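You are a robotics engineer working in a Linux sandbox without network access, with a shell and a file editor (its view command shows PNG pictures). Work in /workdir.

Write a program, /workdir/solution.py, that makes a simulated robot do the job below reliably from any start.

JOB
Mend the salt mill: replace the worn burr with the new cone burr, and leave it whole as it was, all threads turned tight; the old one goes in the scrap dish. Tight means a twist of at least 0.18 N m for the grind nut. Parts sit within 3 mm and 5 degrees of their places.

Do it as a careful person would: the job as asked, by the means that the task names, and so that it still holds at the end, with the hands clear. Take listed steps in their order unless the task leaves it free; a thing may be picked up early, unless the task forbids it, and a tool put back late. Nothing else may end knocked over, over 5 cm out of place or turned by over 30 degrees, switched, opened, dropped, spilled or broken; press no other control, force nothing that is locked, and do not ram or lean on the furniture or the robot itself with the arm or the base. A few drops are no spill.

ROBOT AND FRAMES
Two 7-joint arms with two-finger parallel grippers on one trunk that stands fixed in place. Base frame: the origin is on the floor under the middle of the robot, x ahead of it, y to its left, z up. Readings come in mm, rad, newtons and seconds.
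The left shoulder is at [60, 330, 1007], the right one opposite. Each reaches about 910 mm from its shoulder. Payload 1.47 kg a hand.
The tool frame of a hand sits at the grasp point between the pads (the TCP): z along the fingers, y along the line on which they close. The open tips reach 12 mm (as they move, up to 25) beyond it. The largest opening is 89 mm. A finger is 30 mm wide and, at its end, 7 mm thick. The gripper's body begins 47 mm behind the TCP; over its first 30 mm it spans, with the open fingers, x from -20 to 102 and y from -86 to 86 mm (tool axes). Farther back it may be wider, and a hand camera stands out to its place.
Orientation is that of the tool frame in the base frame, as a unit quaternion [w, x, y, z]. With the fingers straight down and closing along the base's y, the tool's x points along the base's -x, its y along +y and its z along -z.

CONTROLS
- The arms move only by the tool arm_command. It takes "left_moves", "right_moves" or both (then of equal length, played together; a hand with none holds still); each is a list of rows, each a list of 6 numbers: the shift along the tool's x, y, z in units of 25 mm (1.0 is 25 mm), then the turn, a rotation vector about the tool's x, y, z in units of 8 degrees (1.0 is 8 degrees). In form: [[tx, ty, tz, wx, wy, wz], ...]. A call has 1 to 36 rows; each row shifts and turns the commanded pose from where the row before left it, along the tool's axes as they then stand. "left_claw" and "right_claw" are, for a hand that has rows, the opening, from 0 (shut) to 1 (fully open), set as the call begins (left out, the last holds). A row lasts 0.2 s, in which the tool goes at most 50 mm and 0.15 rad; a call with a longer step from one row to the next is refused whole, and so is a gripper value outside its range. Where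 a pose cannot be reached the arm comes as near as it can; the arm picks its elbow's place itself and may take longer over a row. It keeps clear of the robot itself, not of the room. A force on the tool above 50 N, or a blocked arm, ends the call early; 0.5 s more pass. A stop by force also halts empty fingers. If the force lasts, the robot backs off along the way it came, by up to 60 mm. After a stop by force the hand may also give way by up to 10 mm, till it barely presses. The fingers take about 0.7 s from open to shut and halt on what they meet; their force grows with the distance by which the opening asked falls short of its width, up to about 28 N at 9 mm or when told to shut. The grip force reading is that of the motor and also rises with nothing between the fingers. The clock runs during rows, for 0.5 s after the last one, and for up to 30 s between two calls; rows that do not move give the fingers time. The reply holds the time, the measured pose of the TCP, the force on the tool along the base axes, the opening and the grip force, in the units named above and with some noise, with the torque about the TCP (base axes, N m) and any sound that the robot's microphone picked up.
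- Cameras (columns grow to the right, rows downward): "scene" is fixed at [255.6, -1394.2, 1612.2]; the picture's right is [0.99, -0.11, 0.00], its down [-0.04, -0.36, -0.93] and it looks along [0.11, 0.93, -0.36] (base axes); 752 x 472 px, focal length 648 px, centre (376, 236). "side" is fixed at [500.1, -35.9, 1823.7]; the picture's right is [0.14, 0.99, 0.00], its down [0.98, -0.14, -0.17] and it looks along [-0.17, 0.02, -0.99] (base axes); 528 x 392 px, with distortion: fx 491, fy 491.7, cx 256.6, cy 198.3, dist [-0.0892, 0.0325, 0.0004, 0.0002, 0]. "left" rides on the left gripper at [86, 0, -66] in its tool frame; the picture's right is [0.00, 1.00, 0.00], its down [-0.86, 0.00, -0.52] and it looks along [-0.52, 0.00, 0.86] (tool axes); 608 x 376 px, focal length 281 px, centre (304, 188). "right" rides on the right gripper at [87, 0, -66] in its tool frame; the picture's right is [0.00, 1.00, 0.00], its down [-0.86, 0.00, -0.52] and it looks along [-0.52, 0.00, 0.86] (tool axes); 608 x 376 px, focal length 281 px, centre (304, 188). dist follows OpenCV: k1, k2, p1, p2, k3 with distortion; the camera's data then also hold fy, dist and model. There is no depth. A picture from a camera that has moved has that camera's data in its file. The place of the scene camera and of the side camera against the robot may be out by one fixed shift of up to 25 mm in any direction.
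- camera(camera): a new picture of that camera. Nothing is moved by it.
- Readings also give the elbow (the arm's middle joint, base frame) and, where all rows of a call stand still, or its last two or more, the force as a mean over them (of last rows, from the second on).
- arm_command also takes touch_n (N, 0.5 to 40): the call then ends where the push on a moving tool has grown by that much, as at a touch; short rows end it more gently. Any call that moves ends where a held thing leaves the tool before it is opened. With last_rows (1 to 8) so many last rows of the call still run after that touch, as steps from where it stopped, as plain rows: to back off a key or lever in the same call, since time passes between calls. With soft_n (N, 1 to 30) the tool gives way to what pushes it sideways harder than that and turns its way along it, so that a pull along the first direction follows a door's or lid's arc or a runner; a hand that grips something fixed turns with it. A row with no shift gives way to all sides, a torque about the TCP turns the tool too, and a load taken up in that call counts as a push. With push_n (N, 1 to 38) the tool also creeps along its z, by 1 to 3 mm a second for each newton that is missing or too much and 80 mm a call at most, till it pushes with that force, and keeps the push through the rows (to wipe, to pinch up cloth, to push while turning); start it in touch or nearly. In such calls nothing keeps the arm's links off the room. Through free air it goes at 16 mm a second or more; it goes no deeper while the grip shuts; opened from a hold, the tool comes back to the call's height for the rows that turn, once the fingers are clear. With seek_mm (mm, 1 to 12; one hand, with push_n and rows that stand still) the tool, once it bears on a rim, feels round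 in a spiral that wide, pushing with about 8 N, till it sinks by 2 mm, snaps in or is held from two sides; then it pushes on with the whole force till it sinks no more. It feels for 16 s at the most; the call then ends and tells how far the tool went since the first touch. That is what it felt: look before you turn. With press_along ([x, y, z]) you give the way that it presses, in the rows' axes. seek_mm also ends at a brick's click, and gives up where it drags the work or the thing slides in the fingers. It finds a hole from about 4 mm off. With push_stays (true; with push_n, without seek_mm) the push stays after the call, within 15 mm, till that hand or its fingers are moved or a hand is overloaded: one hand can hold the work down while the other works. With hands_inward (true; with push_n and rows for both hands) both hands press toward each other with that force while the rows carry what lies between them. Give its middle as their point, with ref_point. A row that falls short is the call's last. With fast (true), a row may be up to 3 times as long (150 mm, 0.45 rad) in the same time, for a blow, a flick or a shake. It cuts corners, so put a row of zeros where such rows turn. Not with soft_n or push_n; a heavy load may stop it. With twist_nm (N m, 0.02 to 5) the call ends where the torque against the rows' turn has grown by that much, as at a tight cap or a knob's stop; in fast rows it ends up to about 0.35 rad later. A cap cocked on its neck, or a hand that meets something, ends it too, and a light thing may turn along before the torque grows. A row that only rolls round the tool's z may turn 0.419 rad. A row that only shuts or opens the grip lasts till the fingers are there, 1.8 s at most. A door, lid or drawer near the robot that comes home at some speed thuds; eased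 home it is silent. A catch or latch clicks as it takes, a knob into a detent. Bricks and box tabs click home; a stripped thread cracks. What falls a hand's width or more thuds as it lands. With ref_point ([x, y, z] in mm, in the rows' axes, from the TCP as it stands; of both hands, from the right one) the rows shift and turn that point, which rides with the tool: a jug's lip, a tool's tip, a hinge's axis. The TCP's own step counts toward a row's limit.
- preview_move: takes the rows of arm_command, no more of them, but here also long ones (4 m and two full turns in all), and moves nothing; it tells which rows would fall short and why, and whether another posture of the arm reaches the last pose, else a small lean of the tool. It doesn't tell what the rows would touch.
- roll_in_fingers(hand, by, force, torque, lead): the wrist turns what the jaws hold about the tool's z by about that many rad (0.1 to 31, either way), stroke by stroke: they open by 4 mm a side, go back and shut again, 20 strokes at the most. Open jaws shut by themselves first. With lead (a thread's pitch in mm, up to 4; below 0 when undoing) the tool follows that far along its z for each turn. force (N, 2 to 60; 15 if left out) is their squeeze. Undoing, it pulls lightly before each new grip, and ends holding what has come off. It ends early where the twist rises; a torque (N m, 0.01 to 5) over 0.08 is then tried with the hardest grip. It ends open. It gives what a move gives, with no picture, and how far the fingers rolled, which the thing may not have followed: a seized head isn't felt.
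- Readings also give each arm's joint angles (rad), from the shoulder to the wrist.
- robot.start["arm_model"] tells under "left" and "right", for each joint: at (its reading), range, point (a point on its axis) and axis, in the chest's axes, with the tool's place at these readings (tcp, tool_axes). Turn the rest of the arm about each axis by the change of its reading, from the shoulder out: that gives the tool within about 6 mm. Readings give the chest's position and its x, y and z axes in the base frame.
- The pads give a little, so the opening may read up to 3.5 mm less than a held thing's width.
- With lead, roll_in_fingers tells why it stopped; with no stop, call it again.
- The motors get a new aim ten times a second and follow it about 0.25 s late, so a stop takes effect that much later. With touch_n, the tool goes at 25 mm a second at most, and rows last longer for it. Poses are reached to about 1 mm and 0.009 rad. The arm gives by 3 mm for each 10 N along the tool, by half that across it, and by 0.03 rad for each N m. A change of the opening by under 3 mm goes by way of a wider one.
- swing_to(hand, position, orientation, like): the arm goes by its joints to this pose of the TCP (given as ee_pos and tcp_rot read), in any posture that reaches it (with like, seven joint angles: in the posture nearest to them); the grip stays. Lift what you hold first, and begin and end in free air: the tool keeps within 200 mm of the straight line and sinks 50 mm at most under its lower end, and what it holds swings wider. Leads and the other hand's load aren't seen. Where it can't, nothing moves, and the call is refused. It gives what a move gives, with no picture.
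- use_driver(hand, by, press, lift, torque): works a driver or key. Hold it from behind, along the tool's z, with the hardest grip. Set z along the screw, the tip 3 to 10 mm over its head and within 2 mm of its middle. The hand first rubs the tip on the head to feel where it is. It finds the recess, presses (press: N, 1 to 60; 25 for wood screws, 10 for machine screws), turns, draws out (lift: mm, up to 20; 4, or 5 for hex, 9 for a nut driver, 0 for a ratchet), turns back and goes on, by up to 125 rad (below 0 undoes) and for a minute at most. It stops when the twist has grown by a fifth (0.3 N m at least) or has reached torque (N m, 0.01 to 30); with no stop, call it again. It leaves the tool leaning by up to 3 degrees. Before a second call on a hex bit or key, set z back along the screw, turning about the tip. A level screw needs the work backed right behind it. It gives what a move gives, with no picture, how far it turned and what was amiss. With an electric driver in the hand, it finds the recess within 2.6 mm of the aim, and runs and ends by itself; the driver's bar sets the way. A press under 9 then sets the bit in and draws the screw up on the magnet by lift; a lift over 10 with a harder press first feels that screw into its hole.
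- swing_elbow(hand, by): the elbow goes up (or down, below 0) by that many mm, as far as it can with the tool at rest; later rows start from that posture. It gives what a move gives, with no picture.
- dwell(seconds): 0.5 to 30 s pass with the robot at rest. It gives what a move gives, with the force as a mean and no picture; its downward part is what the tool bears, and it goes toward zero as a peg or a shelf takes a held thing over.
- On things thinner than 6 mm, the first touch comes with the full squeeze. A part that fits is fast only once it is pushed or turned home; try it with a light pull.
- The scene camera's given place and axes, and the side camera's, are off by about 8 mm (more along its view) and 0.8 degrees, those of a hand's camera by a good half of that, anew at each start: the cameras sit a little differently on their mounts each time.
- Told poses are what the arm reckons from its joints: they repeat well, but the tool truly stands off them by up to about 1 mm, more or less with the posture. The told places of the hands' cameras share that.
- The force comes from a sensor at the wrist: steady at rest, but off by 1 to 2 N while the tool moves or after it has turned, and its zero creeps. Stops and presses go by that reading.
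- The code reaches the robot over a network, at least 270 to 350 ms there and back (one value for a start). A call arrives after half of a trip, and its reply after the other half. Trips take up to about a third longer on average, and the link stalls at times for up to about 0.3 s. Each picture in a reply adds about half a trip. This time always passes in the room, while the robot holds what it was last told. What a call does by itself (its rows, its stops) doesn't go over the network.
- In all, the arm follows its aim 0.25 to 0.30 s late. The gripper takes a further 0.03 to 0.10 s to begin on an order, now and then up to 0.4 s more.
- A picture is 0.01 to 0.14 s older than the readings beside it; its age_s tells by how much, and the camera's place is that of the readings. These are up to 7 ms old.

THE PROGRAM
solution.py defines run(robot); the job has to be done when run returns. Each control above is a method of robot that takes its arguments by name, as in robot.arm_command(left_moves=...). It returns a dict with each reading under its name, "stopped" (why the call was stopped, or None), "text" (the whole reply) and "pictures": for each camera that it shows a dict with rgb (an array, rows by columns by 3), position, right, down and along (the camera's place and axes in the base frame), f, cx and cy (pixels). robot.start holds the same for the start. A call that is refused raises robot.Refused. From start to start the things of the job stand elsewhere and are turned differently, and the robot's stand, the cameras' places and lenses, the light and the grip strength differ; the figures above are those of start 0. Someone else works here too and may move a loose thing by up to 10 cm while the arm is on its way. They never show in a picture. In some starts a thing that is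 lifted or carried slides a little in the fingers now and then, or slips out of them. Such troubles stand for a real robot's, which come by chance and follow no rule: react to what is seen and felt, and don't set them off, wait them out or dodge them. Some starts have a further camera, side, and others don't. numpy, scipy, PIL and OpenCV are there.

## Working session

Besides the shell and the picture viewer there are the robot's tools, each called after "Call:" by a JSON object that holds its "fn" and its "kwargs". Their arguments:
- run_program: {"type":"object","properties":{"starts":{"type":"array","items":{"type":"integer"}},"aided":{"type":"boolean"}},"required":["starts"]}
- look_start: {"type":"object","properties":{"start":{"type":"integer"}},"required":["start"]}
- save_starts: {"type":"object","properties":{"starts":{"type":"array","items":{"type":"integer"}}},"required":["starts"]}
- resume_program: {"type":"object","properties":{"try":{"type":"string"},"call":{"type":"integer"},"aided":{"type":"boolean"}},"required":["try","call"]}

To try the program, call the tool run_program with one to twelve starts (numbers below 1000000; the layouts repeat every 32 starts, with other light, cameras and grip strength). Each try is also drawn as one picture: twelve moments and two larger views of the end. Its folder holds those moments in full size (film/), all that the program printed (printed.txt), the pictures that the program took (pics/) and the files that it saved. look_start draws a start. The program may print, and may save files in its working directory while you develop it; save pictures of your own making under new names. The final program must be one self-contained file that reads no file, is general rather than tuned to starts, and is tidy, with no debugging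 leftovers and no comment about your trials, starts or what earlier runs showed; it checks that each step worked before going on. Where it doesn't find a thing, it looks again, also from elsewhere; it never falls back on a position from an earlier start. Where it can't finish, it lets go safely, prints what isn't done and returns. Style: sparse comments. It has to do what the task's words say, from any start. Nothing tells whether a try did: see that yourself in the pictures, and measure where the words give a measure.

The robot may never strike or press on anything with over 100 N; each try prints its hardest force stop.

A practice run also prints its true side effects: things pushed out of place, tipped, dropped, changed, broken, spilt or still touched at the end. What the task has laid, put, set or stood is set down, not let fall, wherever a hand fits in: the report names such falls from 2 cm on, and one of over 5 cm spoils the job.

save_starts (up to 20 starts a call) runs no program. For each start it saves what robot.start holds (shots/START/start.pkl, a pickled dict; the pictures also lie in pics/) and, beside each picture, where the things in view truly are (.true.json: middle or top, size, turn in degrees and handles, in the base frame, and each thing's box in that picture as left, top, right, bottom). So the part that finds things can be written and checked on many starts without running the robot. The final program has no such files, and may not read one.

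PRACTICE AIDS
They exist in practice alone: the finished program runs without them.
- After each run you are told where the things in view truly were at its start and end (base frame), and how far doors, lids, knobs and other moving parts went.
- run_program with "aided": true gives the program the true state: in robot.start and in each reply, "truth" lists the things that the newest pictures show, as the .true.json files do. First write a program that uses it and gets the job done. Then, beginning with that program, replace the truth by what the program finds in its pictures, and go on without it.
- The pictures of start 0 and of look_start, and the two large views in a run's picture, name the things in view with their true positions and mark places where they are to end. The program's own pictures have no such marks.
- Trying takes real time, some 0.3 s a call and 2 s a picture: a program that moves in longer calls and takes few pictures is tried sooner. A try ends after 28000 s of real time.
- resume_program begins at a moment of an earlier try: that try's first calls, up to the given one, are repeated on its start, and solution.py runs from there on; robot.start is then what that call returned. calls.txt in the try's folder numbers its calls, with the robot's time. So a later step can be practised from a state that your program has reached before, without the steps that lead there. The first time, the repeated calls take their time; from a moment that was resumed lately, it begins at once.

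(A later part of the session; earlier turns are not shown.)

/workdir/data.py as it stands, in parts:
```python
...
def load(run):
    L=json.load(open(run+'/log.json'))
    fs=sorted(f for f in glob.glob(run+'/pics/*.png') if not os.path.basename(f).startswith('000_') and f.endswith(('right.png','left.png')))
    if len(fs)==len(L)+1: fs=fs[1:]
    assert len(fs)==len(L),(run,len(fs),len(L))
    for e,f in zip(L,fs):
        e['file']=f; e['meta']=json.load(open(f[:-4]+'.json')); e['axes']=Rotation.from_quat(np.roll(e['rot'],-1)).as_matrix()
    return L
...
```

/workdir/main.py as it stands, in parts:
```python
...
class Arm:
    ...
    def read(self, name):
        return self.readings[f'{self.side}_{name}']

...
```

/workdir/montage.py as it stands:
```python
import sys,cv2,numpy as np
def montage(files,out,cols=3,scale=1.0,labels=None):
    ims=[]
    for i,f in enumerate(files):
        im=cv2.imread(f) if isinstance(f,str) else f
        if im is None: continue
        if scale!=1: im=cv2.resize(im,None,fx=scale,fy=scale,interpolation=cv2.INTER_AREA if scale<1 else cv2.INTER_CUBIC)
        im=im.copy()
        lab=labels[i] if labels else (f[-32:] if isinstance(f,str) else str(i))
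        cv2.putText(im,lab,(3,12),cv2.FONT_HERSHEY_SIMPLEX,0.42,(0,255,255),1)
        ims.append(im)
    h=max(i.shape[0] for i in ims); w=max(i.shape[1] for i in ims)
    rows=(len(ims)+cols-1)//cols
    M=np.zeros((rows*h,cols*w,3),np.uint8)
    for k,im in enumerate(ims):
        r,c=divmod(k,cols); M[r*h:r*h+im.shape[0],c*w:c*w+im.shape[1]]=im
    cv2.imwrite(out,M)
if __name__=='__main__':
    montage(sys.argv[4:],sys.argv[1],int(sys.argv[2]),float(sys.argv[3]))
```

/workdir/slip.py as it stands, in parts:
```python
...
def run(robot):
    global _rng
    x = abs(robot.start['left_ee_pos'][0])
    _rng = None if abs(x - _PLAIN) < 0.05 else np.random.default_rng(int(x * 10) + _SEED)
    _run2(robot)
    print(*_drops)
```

Call:
{"fn": "run_program", "kwargs": {"starts": [120,115,114,121], "aided": true}}

```text
start 120: the program ran to its end; ended at 886 s after 452 calls; force stops 0; side effects: none; picture: runs/054_start120/film.png
truly, at the start (base frame, mm): salt mill middle [614.0, -238.0, 962.0], turned -166.0 degrees; cone burr middle [516.0, -172.0, 903.0], turned -97.0 degrees; mill cap middle [614.0, -238.0, 1020.0], turned -166.0 degrees; scrap top [506.0, -12.0, 894.0], turned 133.0 degrees; scrap dish middle [506.0, -12.0, 900.0], turned 133.0 degrees
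truly, at the end (base frame, mm): salt mill middle [614.0, -236.0, 962.0], turned -166.0 degrees; cone burr middle [614.0, -235.0, 1008.0], turned -114.0 degrees; mill cap middle [614.0, -236.0, 1020.0], turned -166.0 degrees; worn burr middle [506.0, -11.0, 907.0], turned -172.0 degrees; scrap top [506.0, -12.0, 894.0], turned 133.0 degrees; kitchen scale tare button middle [704.0, -345.0, 909.0], slid to -0.0 (shut 0.0, open 2.0); cereal bowl middle [740.0, -480.0, 921.0], turned -90.0 degrees; scrap dish middle [506.0, -12.0, 900.0], turned 133.0 degrees
truly, parts that move: kettle switch turns from 0 (shut) to 14 (open) degrees: 0 at the start, 0 to 0 on the way, 0 at the end; kettle lid turns from 0 (shut) to 82 (open) degrees: -0 at the start, -0 to -0 on the way, -0 at the end; kitchen scale tare button slides from 0 (shut) to 2 (open) mm: -0 at the start, -0 to -0 on the way, -0 at the end; cutlery drawer slides from 0 (shut) to 420 (open) mm: 0 at the start, 0 to 0 on the way, 0 at the end; store cupboard door turns from 0 (shut) to 100 (open) degrees: 0 at the start, 0 to 0 on the way, 0 at the end; cloth drawer slides from 0 (shut) to 420 (open) mm: 0 at the start, 0 to 0 on the way, 0 at the end
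The mill is mended.

start 115: the program ran to its end; ended at 692 s after 354 calls; force stops 0; side effects: none; picture: runs/054_start115/film.png
truly, at the start (base frame, mm): salt mill middle [576.0, -21.0, 962.0], turned -98.0 degrees; cone burr middle [693.0, 72.0, 903.0], turned 6.0 degrees; mill cap middle [576.0, -21.0, 1020.0], turned -98.0 degrees; scrap top [580.0, 148.0, 894.0], turned -177.0 degrees; scrap dish middle [580.0, 148.0, 900.0], turned -177.0 degrees
truly, at the end (base frame, mm): salt mill middle [576.0, -21.0, 962.0], turned -99.0 degrees; cone burr middle [576.0, -21.0, 1008.0], turned 10.0 degrees; mill cap middle [576.0, -21.0, 1020.0], turned -99.0 degrees; worn burr middle [581.0, 148.0, 907.0], turned -89.0 degrees; scrap top [581.0, 148.0, 894.0], turned -177.0 degrees; scrap dish middle [581.0, 148.0, 900.0], turned -177.0 degrees
truly, parts that move: kitchen scale tare button slides from 0 (shut) to 2 (open) mm: -0 at the start, -0 to -0 on the way, -0 at the end; kettle switch turns from 0 (shut) to 14 (open) degrees: 0 at the start, 0 to 0 on the way, 0 at the end; kettle lid turns from 0 (shut) to 82 (open) degrees: -0 at the start, -0 to -0 on the way, -0 at the end; cutlery drawer slides from 0 (shut) to 420 (open) mm: 0 at the start, 0 to 0 on the way, 0 at the end; cloth drawer slides from 0 (shut) to 420 (open) mm: 0 at the start, 0 to 0 on the way, 0 at the end; store cupboard door turns from 0 (shut) to 100 (open) degrees: 0 at the start, 0 to 0 on the way, 0 at the end
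The mill is mended.

start 114: the program ran to its end; ended at 608 s after 324 calls; force stops 0; side effects: none; picture: runs/054_start114/film.png
truly, at the start (base frame, mm): salt mill middle [499.0, -78.0, 962.0], turned -121.0 degrees; cone burr middle [616.0, -59.0, 903.0], turned -142.0 degrees; mill cap middle [499.0, -78.0, 1020.0], turned -121.0 degrees; scrap top [503.0, 96.0, 894.0], turned -114.0 degrees; scrap dish middle [503.0, 96.0, 900.0], turned -114.0 degrees
truly, at the end (base frame, mm): salt mill middle [498.0, -80.0, 962.0], turned -121.0 degrees; cone burr middle [497.0, -81.0, 1008.0], turned -145.0 degrees; mill cap middle [498.0, -80.0, 1020.0], turned -120.0 degrees; worn burr middle [505.0, 97.0, 907.0], turned -118.0 degrees; scrap top [503.0, 96.0, 894.0], turned -114.0 degrees; kitchen scale tare button middle [704.0, -245.0, 909.0], slid to -0.0 (shut 0.0, open 2.0); scrap dish middle [503.0, 96.0, 900.0], turned -114.0 degrees; cereal bowl middle [740.0, -380.0, 921.0], turned -90.0 degrees
truly, parts that move: kettle switch turns from 0 (shut) to 14 (open) degrees: 0 at the start, 0 to 0 on the way, 0 at the end; kitchen scale tare button slides from 0 (shut) to 2 (open) mm: -0 at the start, -0 to -0 on the way, -0 at the end; cutlery drawer slides from 0 (shut) to 420 (open) mm: 0 at the start, 0 to 0 on the way, 0 at the end; cloth drawer slides from 0 (shut) to 420 (open) mm: 0 at the start, 0 to 0 on the way, 0 at the end; store cupboard door turns from 0 (shut) to 100 (open) degrees: 0 at the start, 0 to 0 on the way, 0 at the end
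The mill is mended.

start 121: the program ran to its end; ended at 717 s after 369 calls; force stops 0; side effects: none; picture: runs/054_start121/film.png
truly, at the start (base frame, mm): salt mill middle [521.0, -122.0, 962.0], turned -41.0 degrees; cone burr middle [514.0, 19.0, 903.0], turned -148.0 degrees; mill cap middle [521.0, -122.0, 1020.0], turned -41.0 degrees; scrap top [532.0, 121.0, 894.0], turned 89.0 degrees; scrap dish middle [532.0, 121.0, 900.0], turned 89.0 degrees
truly, at the end (base frame, mm): salt mill middle [521.0, -120.0, 962.0], turned -42.0 degrees; cone burr middle [521.0, -120.0, 1008.0], turned 158.0 degrees; mill cap middle [521.0, -120.0, 1020.0], turned -45.0 degrees; worn burr middle [529.0, 124.0, 907.0], turned -45.0 degrees; scrap top [532.0, 121.0, 894.0], turned 89.0 degrees; scrap dish middle [532.0, 121.0, 900.0], turned 89.0 degrees; cereal bowl middle [740.0, -330.0, 921.0], turned -90.0 degrees; kitchen scale tare button middle [704.0, -195.0, 909.0], slid to -0.0 (shut 0.0, open 2.0)
truly, parts that move: kettle switch turns from 0 (shut) to 14 (open) degrees: 0 at the start, 0 to 0 on the way, 0 at the end; kettle lid turns from 0 (shut) to 82 (open) degrees: -0 at the start, -0 to -0 on the way, -0 at the end; kitchen scale tare button slides from 0 (shut) to 2 (open) mm: -0 at the start, -0 to -0 on the way, -0 at the end; cutlery drawer slides from 0 (shut) to 420 (open) mm: 0 at the start, 0 to 0 on the way, 0 at the end; cloth drawer slides from 0 (shut) to 420 (open) mm: 0 at the start, 0 to 0 on the way, 0 at the end; store cupboard door turns from 0 (shut) to 100 (open) degrees: 0 at the start, 0 to 0 on the way, 0 at the end
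The mill is mended.
```

```bash
cd /workdir; for s in 120 115 114 121; do echo == $s; grep -E "SLID|STOP|MOVED|RECOVER|NOT TAKEN|OTHER|TURNED|angles|twist|short|REFUSED" runs/054_start$s/dev.txt | cut -c1-150; done
```

```text
== 120
[246] SLID grind nut [ 0.4  0.5 21. ] [-23.5 -24.7 197.4] tilt 180 tcp [602.9, -281.3, 1094.4]
[246] STOP stopped in row 8 (right hand): the held thing left the tool; the commanded pose is now the measured one
[287] RECOVER ['worn burr'] {'new burr': array([ 515.9, -171.7,  903. ]), 'cap': array([ 550. , -400. ,  915.2]), 'grind nut': array([ 568.8, -285. , 
[376]   angles new burr [-170.9    0.     0. ]
[431]   angles grind nut [-315.   16.    0.]
[435] MOVED grind nut [569.0, -285.0, 897.0] [548.0, -231.0, 897.0] tilt 180
[471]   angles grind nut [-18.5  16.    0. ]
[526]   angles grind nut [-123.2  -60.    90. ]
[553] MOVED grind nut [550.0, -539.0, 907.0] [555.0, -544.0, 904.0] tilt 90
[556] TURNED grind nut [ 549.3 -540.   903.6] [-0.6 -0.8 -0. ] err [-5.7  4. ] (90, -35.0) call 282
[579]   angles grind nut [-130.  -60.   90.]
[603] TURNED grind nut [ 554.5 -543.3  897. ] [ 0. -0.  1.] err [-1.5  0.7] (0, 5.0) call 308
[612]   angles grind nut [-193.3    0.     0. ]
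[808] twist 0.39 -158 [613.0, -236.0, 1028.0]
[837]   angles cap [-188.2    0.     0. ]
== 115
[328]   angles new burr [-177.5  -16.     0. ]
[365]   angles new burr [-202.8    0.     0. ]
[419]   angles grind nut [-144.7    0.     0. ]
[614] twist 0.38 -178 [576.0, -21.0, 1028.0]
[643]   angles cap [-215.2    0.     0. ]
== 114
[294]   angles new burr [-184.1    0.     0. ]
[344]   angles grind nut [-151.3    0.     0. ]
[528] twist 0.38 -174 [499.0, -79.0, 1028.0]
[555]   angles cap [-209.2    0.     0. ]
== 121
[308]   angles new burr [-122.5    0.     0. ]
[362]   angles grind nut [-226.1    0.     0. ]
[551] twist 0.35 -166 [521.0, -120.0, 1028.0]
[580]   angles cap [-184.    0.    0.]
[594] STOP stopped in row 10 (right hand): the held thing left the tool; the commanded pose is now the measured one
[654] RECOVER ['new burr', 'grind nut'] {'cap': array([ 541.2, -251.2,  915. ])}
[669]   angles cap [-190.7    0.     0. ]
```

```bash
cd /workdir && python - <<'E'
s=open('slip.py').read()
s=s.replace("_rng = None if abs(x - _PLAIN) < 0.05 else np.random.default_rng(int(x * 10) + _SEED)","_rng = np.random.default_rng(int(x * 10)) if 'truth' in robot.start else None")
open('slip.py','w').write(s)
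E
cat main.py dev.py slip.py > solution.py; python -c "import ast;ast.parse(open('solution.py').read())"
```

```text
(no output)
```

Call:
{"fn": "run_program", "kwargs": {"starts": [64,66,67,69,71,74,77,79,94,95], "aided": true}}

```text
start 64: the program ran to its end; ended at 432 s after 217 calls; force stops 0; side effects: none; picture: runs/055_start64/film.png
truly, at the start (base frame, mm): salt mill middle [488.0, 19.0, 962.0], turned -90.0 degrees; cone burr middle [568.0, 72.0, 903.0], turned -152.0 degrees; mill cap middle [488.0, 19.0, 1020.0], turned -90.0 degrees; scrap top [506.0, -131.0, 894.0], turned 116.0 degrees; scrap dish middle [506.0, -131.0, 900.0], turned 116.0 degrees
truly, at the end (base frame, mm): salt mill middle [487.0, 19.0, 962.0], turned -89.0 degrees; cone burr middle [568.0, 72.0, 903.0], turned -152.0 degrees; grind nut middle [483.0, -142.0, 901.0], turned 79.0 degrees; mill cap middle [550.0, -259.0, 915.0], turned -114.0 degrees; worn burr middle [488.0, 19.0, 1008.0], turned -89.0 degrees; scrap top [506.0, -132.0, 894.0], turned 116.0 degrees; scrap dish middle [506.0, -132.0, 900.0], turned 116.0 degrees; cereal bowl middle [740.0, -330.0, 921.0], turned -90.0 degrees; kitchen scale tare button middle [704.0, -195.0, 909.0], slid to -0.0 (shut 0.0, open 2.0)
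truly, parts that move: kettle switch turns from 0 (shut) to 14 (open) degrees: 0 at the start, 0 to 0 on the way, 0 at the end; kettle lid turns from 0 (shut) to 82 (open) degrees: -0 at the start, -0 to -0 on the way, -0 at the end; kitchen scale tare button slides from 0 (shut) to 2 (open) mm: -0 at the start, -0 to -0 on the way, -0 at the end; cutlery drawer slides from 0 (shut) to 420 (open) mm: 0 at the start, 0 to 0 on the way, 0 at the end; store cupboard door turns from 0 (shut) to 100 (open) degrees: 0 at the start, 0 to 0 on the way, 0 at the end; cloth drawer slides from 0 (shut) to 420 (open) mm: 0 at the start, 0 to 0 on the way, 0 at the end
Stopped: the grind nut was not found on the counter. Not done: unscrew the grind nut; put the worn burr in the scrap dish; fit the new burr; set the grind nut on; tighten the grind nut; put the cap back.
gri41/200

start 66: the program ran to its end; ended at 1153 s after 623 calls; force stops 0; side effects: none; picture: runs/055_start66/film.png
truly, at the start (base frame, mm): salt mill middle [579.0, -196.0, 962.0], turned -102.0 degrees; cone burr middle [632.0, -56.0, 903.0], turned 151.0 degrees; mill cap middle [579.0, -196.0, 1020.0], turned -102.0 degrees; scrap top [589.0, 56.0, 894.0], turned -76.0 degrees; scrap dish middle [589.0, 56.0, 900.0], turned -76.0 degrees
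truly, at the end (base frame, mm): salt mill middle [577.0, -197.0, 962.0], turned -102.0 degrees; cone burr middle [577.0, -197.0, 1008.0], turned -40.0 degrees; mill cap middle [577.0, -197.0, 1020.0], turned -102.0 degrees; worn burr middle [587.0, 55.0, 907.0], turned -142.0 degrees; scrap top [589.0, 56.0, 894.0], turned -76.0 degrees
truly, parts that move: kettle switch turns from 0 (shut) to 14 (open) degrees: 0 at the start, 0 to 0 on the way, 0 at the end; kitchen scale tare button slides from 0 (shut) to 2 (open) mm: -0 at the start, -0 to -0 on the way, -0 at the end; cutlery drawer slides from 0 (shut) to 420 (open) mm: 0 at the start, 0 to 0 on the way, 0 at the end; store cupboard door turns from 0 (shut) to 100 (open) degrees: 0 at the start, 0 to 0 on the way, 0 at the end; cloth drawer slides from 0 (shut) to 420 (open) mm: 0 at the start, 0 to 0 on the way, 0 at the end
The mill is mended.
cap160/110 gri170/37 wor165/39 new154/56 cap61/114

start 67: the program ran to its end; ended at 236 s after 106 calls; force stops 0; side effects: none; picture: runs/055_start67/film.png
truly, at the start (base frame, mm): salt mill middle [493.0, -111.0, 962.0], turned -133.0 degrees; cone burr middle [600.0, 5.0, 903.0], turned 177.0 degrees; mill cap middle [493.0, -111.0, 1020.0], turned -133.0 degrees; scrap top [560.0, 130.0, 894.0], turned -90.0 degrees; scrap dish middle [560.0, 130.0, 900.0], turned -90.0 degrees
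truly, at the end (base frame, mm): salt mill middle [492.0, -111.0, 962.0], turned -133.0 degrees; cone burr middle [600.0, 5.0, 903.0], turned 177.0 degrees; mill cap middle [492.0, -111.0, 1021.0], turned -132.0 degrees; scrap top [560.0, 130.0, 894.0], turned -90.0 degrees; kitchen scale tare button middle [704.0, -245.0, 909.0], slid to -0.0 (shut 0.0, open 2.0); scrap dish middle [560.0, 130.0, 900.0], turned -90.0 degrees; cereal bowl middle [740.0, -380.0, 921.0], turned -90.0 degrees
truly, parts that move: kettle switch turns from 0 (shut) to 14 (open) degrees: 0 at the start, 0 to 0 on the way, 0 at the end; kettle lid turns from 0 (shut) to 82 (open) degrees: -0 at the start, -0 to -0 on the way, -0 at the end; kitchen scale tare button slides from 0 (shut) to 2 (open) mm: -0 at the start, -0 to -0 on the way, -0 at the end; cutlery drawer slides from 0 (shut) to 420 (open) mm: 0 at the start, 0 to 0 on the way, 0 at the end
Stopped: the cap was not found on the counter. Not done: take the cap off; unscrew the grind nut; put the worn burr in the scrap dish; fit the new burr; set the grind nut on; tighten the grind nut; put the cap back.
cap166/0

start 69: the program ran to its end; ended at 446 s after 212 calls; force stops 0; side effects: sm nut on the floor; picture: runs/055_start69/film.png
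truly, at the start (base frame, mm): salt mill middle [645.0, -245.0, 962.0], turned -29.0 degrees; cone burr middle [635.0, -148.0, 903.0], turned 179.0 degrees; mill cap middle [645.0, -245.0, 1020.0], turned -29.0 degrees; scrap top [616.0, 30.0, 894.0], turned -91.0 degrees; scrap dish middle [616.0, 30.0, 900.0], turned -91.0 degrees
truly, at the end (base frame, mm): salt mill middle [644.0, -245.0, 962.0], turned -28.0 degrees; cone burr middle [635.0, -148.0, 903.0], turned 179.0 degrees; mill cap middle [630.0, -400.0, 915.0], turned -27.0 degrees; worn burr middle [645.0, -245.0, 1008.0], turned -29.0 degrees; scrap top [616.0, 30.0, 894.0], turned -91.0 degrees
truly, parts that move: kitchen scale tare button slides from 0 (shut) to 2 (open) mm: -0 at the start, -0 to -0 on the way, -0 at the end; kettle switch turns from 0 (shut) to 14 (open) degrees: 0 at the start, 0 to 0 on the way, 0 at the end; kettle lid turns from 0 (shut) to 82 (open) degrees: -0 at the start, -0 to -0 on the way, -0 at the end; cutlery drawer slides from 0 (shut) to 420 (open) mm: 0 at the start, 0 to 0 on the way, 0 at the end; cloth drawer slides from 0 (shut) to 420 (open) mm: 0 at the start, 0 to 0 on the way, 0 at the end
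Stopped: the grind nut was not found on the counter. Not done: unscrew the grind nut; put the worn burr in the scrap dish; fit the new burr; set the grind nut on; tighten the grind nut; put the cap back.
gri176/10

start 71: the program ran to its end; ended at 663 s after 316 calls; force stops 0; side effects: none; picture: runs/055_start71/film.png
truly, at the start (base frame, mm): salt mill middle [583.0, -148.0, 962.0], turned -131.0 degrees; cone burr middle [590.0, -53.0, 903.0], turned 34.0 degrees; mill cap middle [583.0, -148.0, 1020.0], turned -131.0 degrees; scrap top [596.0, 119.0, 894.0], turned -123.0 degrees; scrap dish middle [596.0, 119.0, 900.0], turned -123.0 degrees
truly, at the end (base frame, mm): salt mill middle [583.0, -147.0, 962.0], turned -131.0 degrees; cone burr middle [590.0, -53.0, 903.0], turned 34.0 degrees; grind nut middle [590.0, -401.0, 897.0], turned -149.0 degrees; mill cap middle [553.0, -306.0, 915.0], turned 3.0 degrees; worn burr middle [591.0, -52.0, 929.0], turned -133.0 degrees; scrap top [596.0, 119.0, 894.0], turned -123.0 degrees
truly, parts that move: kettle switch turns from 0 (shut) to 14 (open) degrees: 0 at the start, 0 to 0 on the way, 0 at the end; kitchen scale tare button slides from 0 (shut) to 2 (open) mm: -0 at the start, -0 to -0 on the way, -0 at the end; kettle lid turns from 0 (shut) to 82 (open) degrees: -0 at the start, -0 to -0 on the way, -0 at the end; cutlery drawer slides from 0 (shut) to 420 (open) mm: 0 at the start, 0 to 0 on the way, 0 at the end; cloth drawer slides from 0 (shut) to 420 (open) mm: 0 at the start, 0 to 0 on the way, 0 at the end
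Stopped: the worn burr was not found on the counter. Not done: put the worn burr in the scrap dish; fit the new burr; set the grind nut on; tighten the grind nut; put the cap back.
cap59/154 gri158/0 wor76/96

start 74: the program ran to its end; ended at 1004 s after 531 calls; force stops 0; side effects: none; picture: runs/055_start74/film.png
truly, at the start (base frame, mm): salt mill middle [567.0, -67.0, 962.0], turned -86.0 degrees; cone burr middle [448.0, 44.0, 903.0], turned 112.0 degrees; mill cap middle [567.0, -67.0, 1020.0], turned -86.0 degrees; scrap top [553.0, 110.0, 894.0], turned -126.0 degrees; scrap dish middle [553.0, 110.0, 900.0], turned -126.0 degrees
truly, at the end (base frame, mm): salt mill middle [567.0, -63.0, 962.0], turned -86.0 degrees; cone burr middle [568.0, -63.0, 1008.0], turned -108.0 degrees; mill cap middle [567.0, -63.0, 1020.0], turned -86.0 degrees; worn burr middle [554.0, 111.0, 907.0], turned -77.0 degrees; scrap top [553.0, 110.0, 894.0], turned -126.0 degrees; kitchen scale tare button middle [704.0, -245.0, 909.0], slid to -0.0 (shut 0.0, open 2.0); cereal bowl middle [740.0, -380.0, 921.0], turned -90.0 degrees; scrap dish middle [553.0, 110.0, 900.0], turned -126.0 degrees
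truly, parts that move: kettle switch turns from 0 (shut) to 14 (open) degrees: 0 at the start, 0 to 0 on the way, 0 at the end; kettle lid turns from 0 (shut) to 82 (open) degrees: -0 at the start, -0 to -0 on the way, -0 at the end; kitchen scale tare button slides from 0 (shut) to 2 (open) mm: -0 at the start, -0 to -0 on the way, -0 at the end; cutlery drawer slides from 0 (shut) to 420 (open) mm: 0 at the start, 0 to 0 on the way, 0 at the end; cloth drawer slides from 0 (shut) to 420 (open) mm: 0 at the start, 0 to 0 on the way, 0 at the end; store cupboard door turns from 0 (shut) to 100 (open) degrees: 0 at the start, 0 to 0 on the way, 0 at the end
The mill is mended.
wor97/176 new40/162 gri77/216 cap85/116

start 77: the program ran to its end; ended at 733 s after 382 calls; force stops 0; side effects: none; picture: runs/055_start77/film.png
truly, at the start (base frame, mm): salt mill middle [599.0, -155.0, 962.0], turned -107.0 degrees; cone burr middle [564.0, -52.0, 903.0], turned 138.0 degrees; mill cap middle [599.0, -155.0, 1020.0], turned -107.0 degrees; scrap top [631.0, 46.0, 894.0], turned -82.0 degrees
truly, at the end (base frame, mm): salt mill middle [599.0, -156.0, 962.0], turned -108.0 degrees; cone burr middle [600.0, -156.0, 1008.0], turned 119.0 degrees; grind nut middle [597.0, -326.0, 947.0], turned 128.0 degrees; mill cap middle [590.0, -320.0, 915.0], turned -108.0 degrees; worn burr middle [631.0, 44.0, 907.0], turned -109.0 degrees; scrap top [631.0, 46.0, 894.0], turned -82.0 degrees
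truly, parts that move: kettle switch turns from 0 (shut) to 14 (open) degrees: 0 at the start, 0 to 0 on the way, 0 at the end; kitchen scale tare button slides from 0 (shut) to 2 (open) mm: -0 at the start, -0 to -0 on the way, -0 at the end; kettle lid turns from 0 (shut) to 82 (open) degrees: -0 at the start, -0 to -0 on the way, -0 at the end; cutlery drawer slides from 0 (shut) to 420 (open) mm: 0 at the start, 0 to 0 on the way, 0 at the end; cloth drawer slides from 0 (shut) to 420 (open) mm: 0 at the start, 0 to 0 on the way, 0 at the end; store cupboard door turns from 0 (shut) to 100 (open) degrees: 0 at the start, 0 to 0 on the way, 0 at the end
Stopped: the grind nut was not found on the counter. Not done: set the grind nut on; tighten the grind nut; put the cap back.
gri145/76 new94/86 gri67/165

start 79: the program ran to its end; ended at 1108 s after 580 calls; force stops 0; side effects: none; picture: runs/055_start79/film.png
truly, at the start (base frame, mm): salt mill middle [517.0, -112.0, 962.0], turned -58.0 degrees; cone burr middle [571.0, -31.0, 903.0], turned -68.0 degrees; mill cap middle [517.0, -112.0, 1020.0], turned -58.0 degrees; scrap top [512.0, 167.0, 894.0], turned -65.0 degrees; scrap dish middle [512.0, 167.0, 900.0], turned -65.0 degrees; teaspoon middle [670.0, 100.0, 897.0], turned -90.0 degrees
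truly, at the end (base frame, mm): salt mill middle [517.0, -111.0, 962.0], turned -63.0 degrees; cone burr middle [517.0, -112.0, 1008.0], turned 29.0 degrees; mill cap middle [517.0, -111.0, 1020.0], turned -59.0 degrees; worn burr middle [511.0, 170.0, 907.0], turned -63.0 degrees; scrap top [512.0, 167.0, 894.0], turned -65.0 degrees; scrap dish middle [512.0, 167.0, 900.0], turned -65.0 degrees; cereal bowl middle [740.0, -330.0, 921.0], turned -90.0 degrees; kitchen scale tare button middle [704.0, -195.0, 909.0], slid to -0.0 (shut 0.0, open 2.0)
truly, parts that move: kettle switch turns from 0 (shut) to 14 (open) degrees: 0 at the start, 0 to 0 on the way, 0 at the end; kitchen scale tare button slides from 0 (shut) to 2 (open) mm: -0 at the start, -0 to -0 on the way, -0 at the end; cutlery drawer slides from 0 (shut) to 420 (open) mm: 0 at the start, 0 to 0 on the way, 0 at the end; cloth drawer slides from 0 (shut) to 420 (open) mm: 0 at the start, 0 to 0 on the way, 0 at the end; store cupboard door turns from 0 (shut) to 100 (open) degrees: 0 at the start, 0 to 0 on the way, 0 at the end
The mill is mended.
new166/39 gri66/133 cap174/73

start 94: the program ran to its end; ended at 624 s after 325 calls; force stops 0; side effects: none; picture: runs/055_start94/film.png
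truly, at the start (base frame, mm): salt mill middle [572.0, -107.0, 962.0], turned -131.0 degrees; cone burr middle [629.0, -4.0, 903.0], turned -25.0 degrees; mill cap middle [572.0, -107.0, 1020.0], turned -131.0 degrees; scrap top [638.0, 117.0, 894.0], turned -5.0 degrees; scrap dish middle [638.0, 117.0, 900.0], turned -5.0 degrees
truly, at the end (base frame, mm): salt mill middle [572.0, -108.0, 962.0], turned -133.0 degrees; cone burr middle [572.0, -108.0, 1008.0], turned -33.0 degrees; mill cap middle [572.0, -108.0, 1020.0], turned -132.0 degrees; worn burr middle [645.0, 121.0, 907.0], turned -125.0 degrees; scrap top [638.0, 117.0, 894.0], turned -5.0 degrees
truly, parts that move: kitchen scale tare button slides from 0 (shut) to 2 (open) mm: -0 at the start, -0 to -0 on the way, -0 at the end; kettle switch turns from 0 (shut) to 14 (open) degrees: 0 at the start, 0 to 0 on the way, 0 at the end; kettle lid turns from 0 (shut) to 82 (open) degrees: -0 at the start, -0 to -0 on the way, -0 at the end; cutlery drawer slides from 0 (shut) to 420 (open) mm: 0 at the start, 0 to 0 on the way, 0 at the end; cloth drawer slides from 0 (shut) to 420 (open) mm: 0 at the start, 0 to 0 on the way, 0 at the end; store cupboard door turns from 0 (shut) to 100 (open) degrees: 0 at the start, 0 to 0 on the way, 0 at the end
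The mill is mended.

start 95: the program ran to its end; ended at 747 s after 355 calls; force stops 0; side effects: none; picture: runs/055_start95/film.png
truly, at the start (base frame, mm): salt mill middle [520.0, -169.0, 962.0], turned -97.0 degrees; cone burr middle [662.0, -201.0, 903.0], turned -93.0 degrees; mill cap middle [520.0, -169.0, 1020.0], turned -97.0 degrees; scrap top [600.0, 15.0, 894.0], turned 46.0 degrees; scrap dish middle [600.0, 15.0, 900.0], turned 46.0 degrees
truly, at the end (base frame, mm): salt mill middle [521.0, -169.0, 962.0], turned -97.0 degrees; cone burr middle [521.0, -169.0, 1008.0], turned 96.0 degrees; grind nut middle [521.0, -169.0, 1028.0], turned -120.0 degrees; mill cap middle [714.0, -620.0, 918.0], turned 23.0 degrees; worn burr middle [599.0, 15.0, 907.0], turned -96.0 degrees; scrap top [600.0, 15.0, 894.0], turned 46.0 degrees; kitchen scale tare button middle [754.0, -295.0, 909.0], slid to -0.0 (shut 0.0, open 2.0)
truly, parts that move: kettle switch turns from 0 (shut) to 14 (open) degrees: 0 at the start, 0 to 0 on the way, 0 at the end; kitchen scale tare button slides from 0 (shut) to 2 (open) mm: -0 at the start, -0 to -0 on the way, -0 at the end; kettle lid turns from 0 (shut) to 82 (open) degrees: -0 at the start, -0 to -0 on the way, -0 at the end; cutlery drawer slides from 0 (shut) to 420 (open) mm: 0 at the start, 0 to 0 on the way, 0 at the end; cloth drawer slides from 0 (shut) to 420 (open) mm: 0 at the start, 0 to 0 on the way, 0 at the end; store cupboard door turns from 0 (shut) to 100 (open) degrees: 0 at the start, 0 to 0 on the way, 0 at the end
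Stopped: something is in the way of the hand. Not done: put the cap back.
cap194/40
```

```bash
cd /workdir; cut -c1-170 runs/055_start67/dev.txt | head -30; cat tl.py | head -40; python - <<'E'
import json
L=json.load(open('/workdir/runs/055_start67/log.json'))
for i,e in enumerate(L[15:24]): print(i+15,e['tag'],e['call'],e['pos'],e['truth'].get('mill cap',{}).get('centre'),e['truth'].get('mill cap',{}).get('tilt'),e['mill'])
E
ls runs/055_start67/pics | grep right.png | sed -n 15,26p
```

```text
[0] STEP survey call 0
[44] calib True [ 0.6  2.2 -3.7] [0.3 0.2 0.2] [-0.3  0.3]
[44] survey dish [0.5 0. ] burr [ 2.5 -0.1] clutter 271
[44] STEP remove_cap call 27
[65]   elbow [0.499, -0.079, -0.033, 1.628, 0.005, 1.595, 0.613]
[70]   mill [0.  0.3] tilt 0
[88]   mill [0.9 0.2] tilt 0
[88] held 54.3 -8 [-0.5, -0.1, 1.0]
[96] heard pop
[99] SLID mill cap [-0.4  0.  13.5] [-0.5 -0.2 32.5] tilt 1 tcp [492.7, -111.2, 1094.5]
[100] DROP cap h 166 from mill 0 call 52
[100] SLID mill cap [-0.5 -0.2 32.5] [ -7.6 -18.1 100.7] tilt 0 tcp [497.0, -130.0, 1121.7]
[118]     recognise 267 0.16 cap [ 514.8 -125.3  917.9] [ 1.  -0.2  0. ] err [ 22.8 -14.3] (0, -132.0)
[118]   examine [ 497. -130.] cap None true [ 492. -111. 1021.] (0, -132.0)
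[133]     recognise 266 0.25 cap [506.2 -79.  917.9] [-0.8  0.6  0. ] err [14.2 32. ] (0, -132.0)
[133]   examine [505. -65.] cap None true [ 492. -111. 1021.] (0, -132.0)
[147]     recognise 269 0.12 cap [579.1  59.2 917.9] [ 0.8 -0.6  0. ] err [ 87.1 170.2] (0, -132.0)
[147]   examine [565.  45.] cap None true [ 492. -111. 1021.] (0, -132.0)
[204]     recognise 267 0.18 cap [481.7 131.4 917.9] [1. 0. 0.] err [-10.3 242.4] (0, -132.0)
[204]   examine [495. 120.] cap None true [ 492. -111. 1021.] (0, -132.0)
[236] END {'salt mill': ([492.0, -111.0, 962.0], -133.0, 0), 'mill cap': ([492.0, -111.0, 1021.0], -132.0, 0)}
from main import *; import data, pickle, time, cv2
from montage import montage
np.set_printoptions(precision=2,suppress=True,linewidth=200)
def view(e,m=None): return View(data.pic(e),np.array(e['pos']),e['axes'],e['width'],np.array(e['mount']) if m is None else m)
def tr(e,n): return np.array(e['truth'][n]['centre'],float)
def final_mount(L): return np.array(L[-1]['mount'])
NAMES={CAP:'mill cap',NUT:'grind nut',WORN:'worn burr',NEW:'cone burr'}
def draw(e,v,part,pose,size=None,out=240):
    im=cv2.imread(e['file']); p=v.project(pose.middle)
    size=size or int(3.6*part.radius*v.focal/np.linalg.norm(v.eye-pose.middle))+6; z=out/size
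    c=cv2.resize(cv2.getRectSubPix(im,(size,size),tuple(map(float,p))),(out,out),interpolation=cv2.INTER_CUBIC)
    for q in v.project(pose.middle+outline(part,pose.axis,v.eye-pose.middle)[:,:3]):
        q=(q-p+size/2)*z-0.5; cv2.circle(c,(int(round(q[0])),int(round(q[1]))),1,(0,255,0),-1)
    return c
15 hold_mill/centre_on_mill/look_from_two_sides 45 [492.8, -110.5, 1085.3] [492.0, -111.0, 1020.0] 0 [493.02198898894034, -110.66345627125456]
16 _run_code/<module>/remove_cap 46 [492.8, -110.5, 1085.3] [492.0, -111.0, 1020.0] 0 [492.93689224357706, -110.84569705827954]
17 find/examine/look_from_two_sides 61 [497.1, -130.0, 1086.4] [492.0, -111.0, 1021.0] 0 [492.93689224357706, -110.84569705827954]
18 find/examine/look_from_two_sides 63 [496.8, -129.6, 1086.5] [492.0, -111.0, 1021.0] 0 [492.93689224357706, -110.84569705827954]
19 find/examine/look_from_two_sides 65 [505.1, -64.8, 1085.9] [492.0, -111.0, 1021.0] 0 [492.93689224357706, -110.84569705827954]
20 find/examine/look_from_two_sides 67 [505.3, -64.7, 1086.4] [492.0, -111.0, 1021.0] 0 [492.93689224357706, -110.84569705827954]
21 find/examine/look_from_two_sides 69 [565.5, 44.3, 1086.9] [492.0, -111.0, 1021.0] 0 [492.93689224357706, -110.84569705827954]
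22 find/examine/look_from_two_sides 71 [565.7, 43.8, 1086.7] [492.0, -111.0, 1021.0] 0 [492.93689224357706, -110.84569705827954]
23 places_to_search/unexplained/sweep 74 [449.9, 99.4, 1140.0] [492.0, -111.0, 1021.0] 0 [492.93689224357706, -110.84569705827954]
050_right.png
054_right.png
056_right.png
057_right.png
076_right.png
078_right.png
081_right.png
083_right.png
086_right.png
088_right.png
092_right.png
095_right.png
```

```bash
cd /workdir && cat t41.py; cat data.py | head -40; grep -E "DROP|SLID|MOVED|angles|examine|RECOVER|NOT TAKEN" runs/055_start95/dev.txt | tail -12 | cut -c1-160
```

```text
from t30 import *
import time
j,views,L=job_for('038_start31')
st=pickle.load(open('shots/6/start.pkl','rb'))
class R: start=st
class H:
    pos=at(j.mill,HOLD_HEIGHT)-8*heading(HOLD_YAW); axes=tool_axes(HOLD_YAW,HOLD_PITCH)
class H2:
    pos=at((330,380),260); axes=tool_axes(0)
h=j.hand
def go(pos,yaw,pitch,via=()):
    print('  ',' '.join(f"{apart(p,j.mill):.0f}:{p[2]-COUNTER:.0f}" for p,*_ in via),'end',round(pos[2]-COUNTER))
h.go=go; FA.arrived=True; FA.axes=tool_axes(WORK_YAW)
print(j.mill,j.dish,j.loose)
for part,holder,z,inz in ((CAP,H,178,13),(NUT,H,169,21),(WORN,H2,180,26.5)):
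    j.holder=holder; j.holding=holder is H; j.stack.remove(part); h.load=part; h.goal=at(j.mill,z); h.yaw=WORK_YAW; h.pitch=0; j.in_hand=Pose(inz*UP,-UP)
    t=time.process_time(); xy,yaw=j.free_spot(part) if part is not WORN else (j.dish[:2],j.settings(j.dish,20,LEANS)[0][1]); t1=time.process_time()
    print(part.name,xy,yaw); j.carry(j.carrying_pose(xy,LOW,yaw),yaw); print('   cpu',round(t1-t,2),round(time.process_time()-t1,2))
    if part is not WORN: j.loose[part]=on_counter(part,xy)
for part,inz in ((NEW,26.5),(NUT,21),(CAP,13)):
    p=j.loose.pop(part); h.load=part; h.goal=p.middle+inz*UP; j.in_hand=Pose(inz*UP,-UP); print(part.name); j.carry(at(j.mill,j.cruise),WORK_YAW)
import json,glob,cv2,numpy as np,os
from scipy.spatial.transform import Rotation
RUNS=['runs/015_start1']+[f'runs/017_start{s}' for s in (0,2,4,5,7,8,9,10,11,12,13)]
def load(run):
    L=json.load(open(run+'/log.json'))
    fs=sorted(f for f in glob.glob(run+'/pics/*.png') if not os.path.basename(f).startswith('000_') and f.endswith(('right.png','left.png')))
    if len(fs)==len(L)+1: fs=fs[1:]
    assert len(fs)==len(L),(run,len(fs),len(L))
    for e,f in zip(L,fs):
        e['file']=f; e['meta']=json.load(open(f[:-4]+'.json')); e['axes']=Rotation.from_quat(np.roll(e['rot'],-1)).as_matrix()
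    return L
def pick(run,tag,cam='right'): return [e for e in load(run) if e['tag']==tag and e['cam']==cam]
def pic(e):
    d={k:(np.array(v) if isinstance(v,list) else v) for k,v in e['meta'].items()}
    d['rgb']=cv2.imread(e['file'])[:,:,::-1].copy(); return d
[111] MOVED mill cap [681.0, -602.0, 926.0] [714.0, -620.0, 918.0] tilt 90
[129]   examine [ 542.5 -235.1] cap None true [ 714. -620.  918.] (90, 23.0)
[144]   examine [530. -90.] cap None true [ 714. -620.  918.] (90, 23.0)
[155]   examine [ 535. -125.] cap None true [ 714. -620.  918.] (90, 23.0)
[202]   examine [ 700. -610.] cap [ 714.1 -620.9  917.9] [-0.3  0.9 -0. ] err [ 0.1 -0.9] (90, 23.0)
[202] RECOVER ['worn burr', 'grind nut'] {'new burr': array([ 663.2, -199.8,  903. ]), 'cap': array([ 714.1, -620.9,  917.9])}
[419]   examine [ 663.2 -199.8] new burr [ 661.2 -200.5  903. ] [0. 0. 1.] err [-0.8  0.5] (0, -93.0)
[419]   angles new burr [-17.8   0.    0. ]
[481]   examine [ 570. -320.] grind nut [ 569.5 -319.9  897. ] [0. 0. 1.] err [-0.5  0.1] (0, -95.0)
[481]   angles grind nut [-188.9    0.     0. ]
[725]   examine [ 714.1 -620.9] cap [ 713.7 -619.7  917.9] [-0.3  0.9  0. ] err [-0.3  0.3] (90, 23.0)
[725]   angles cap [-250.  -16.    0.]
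```

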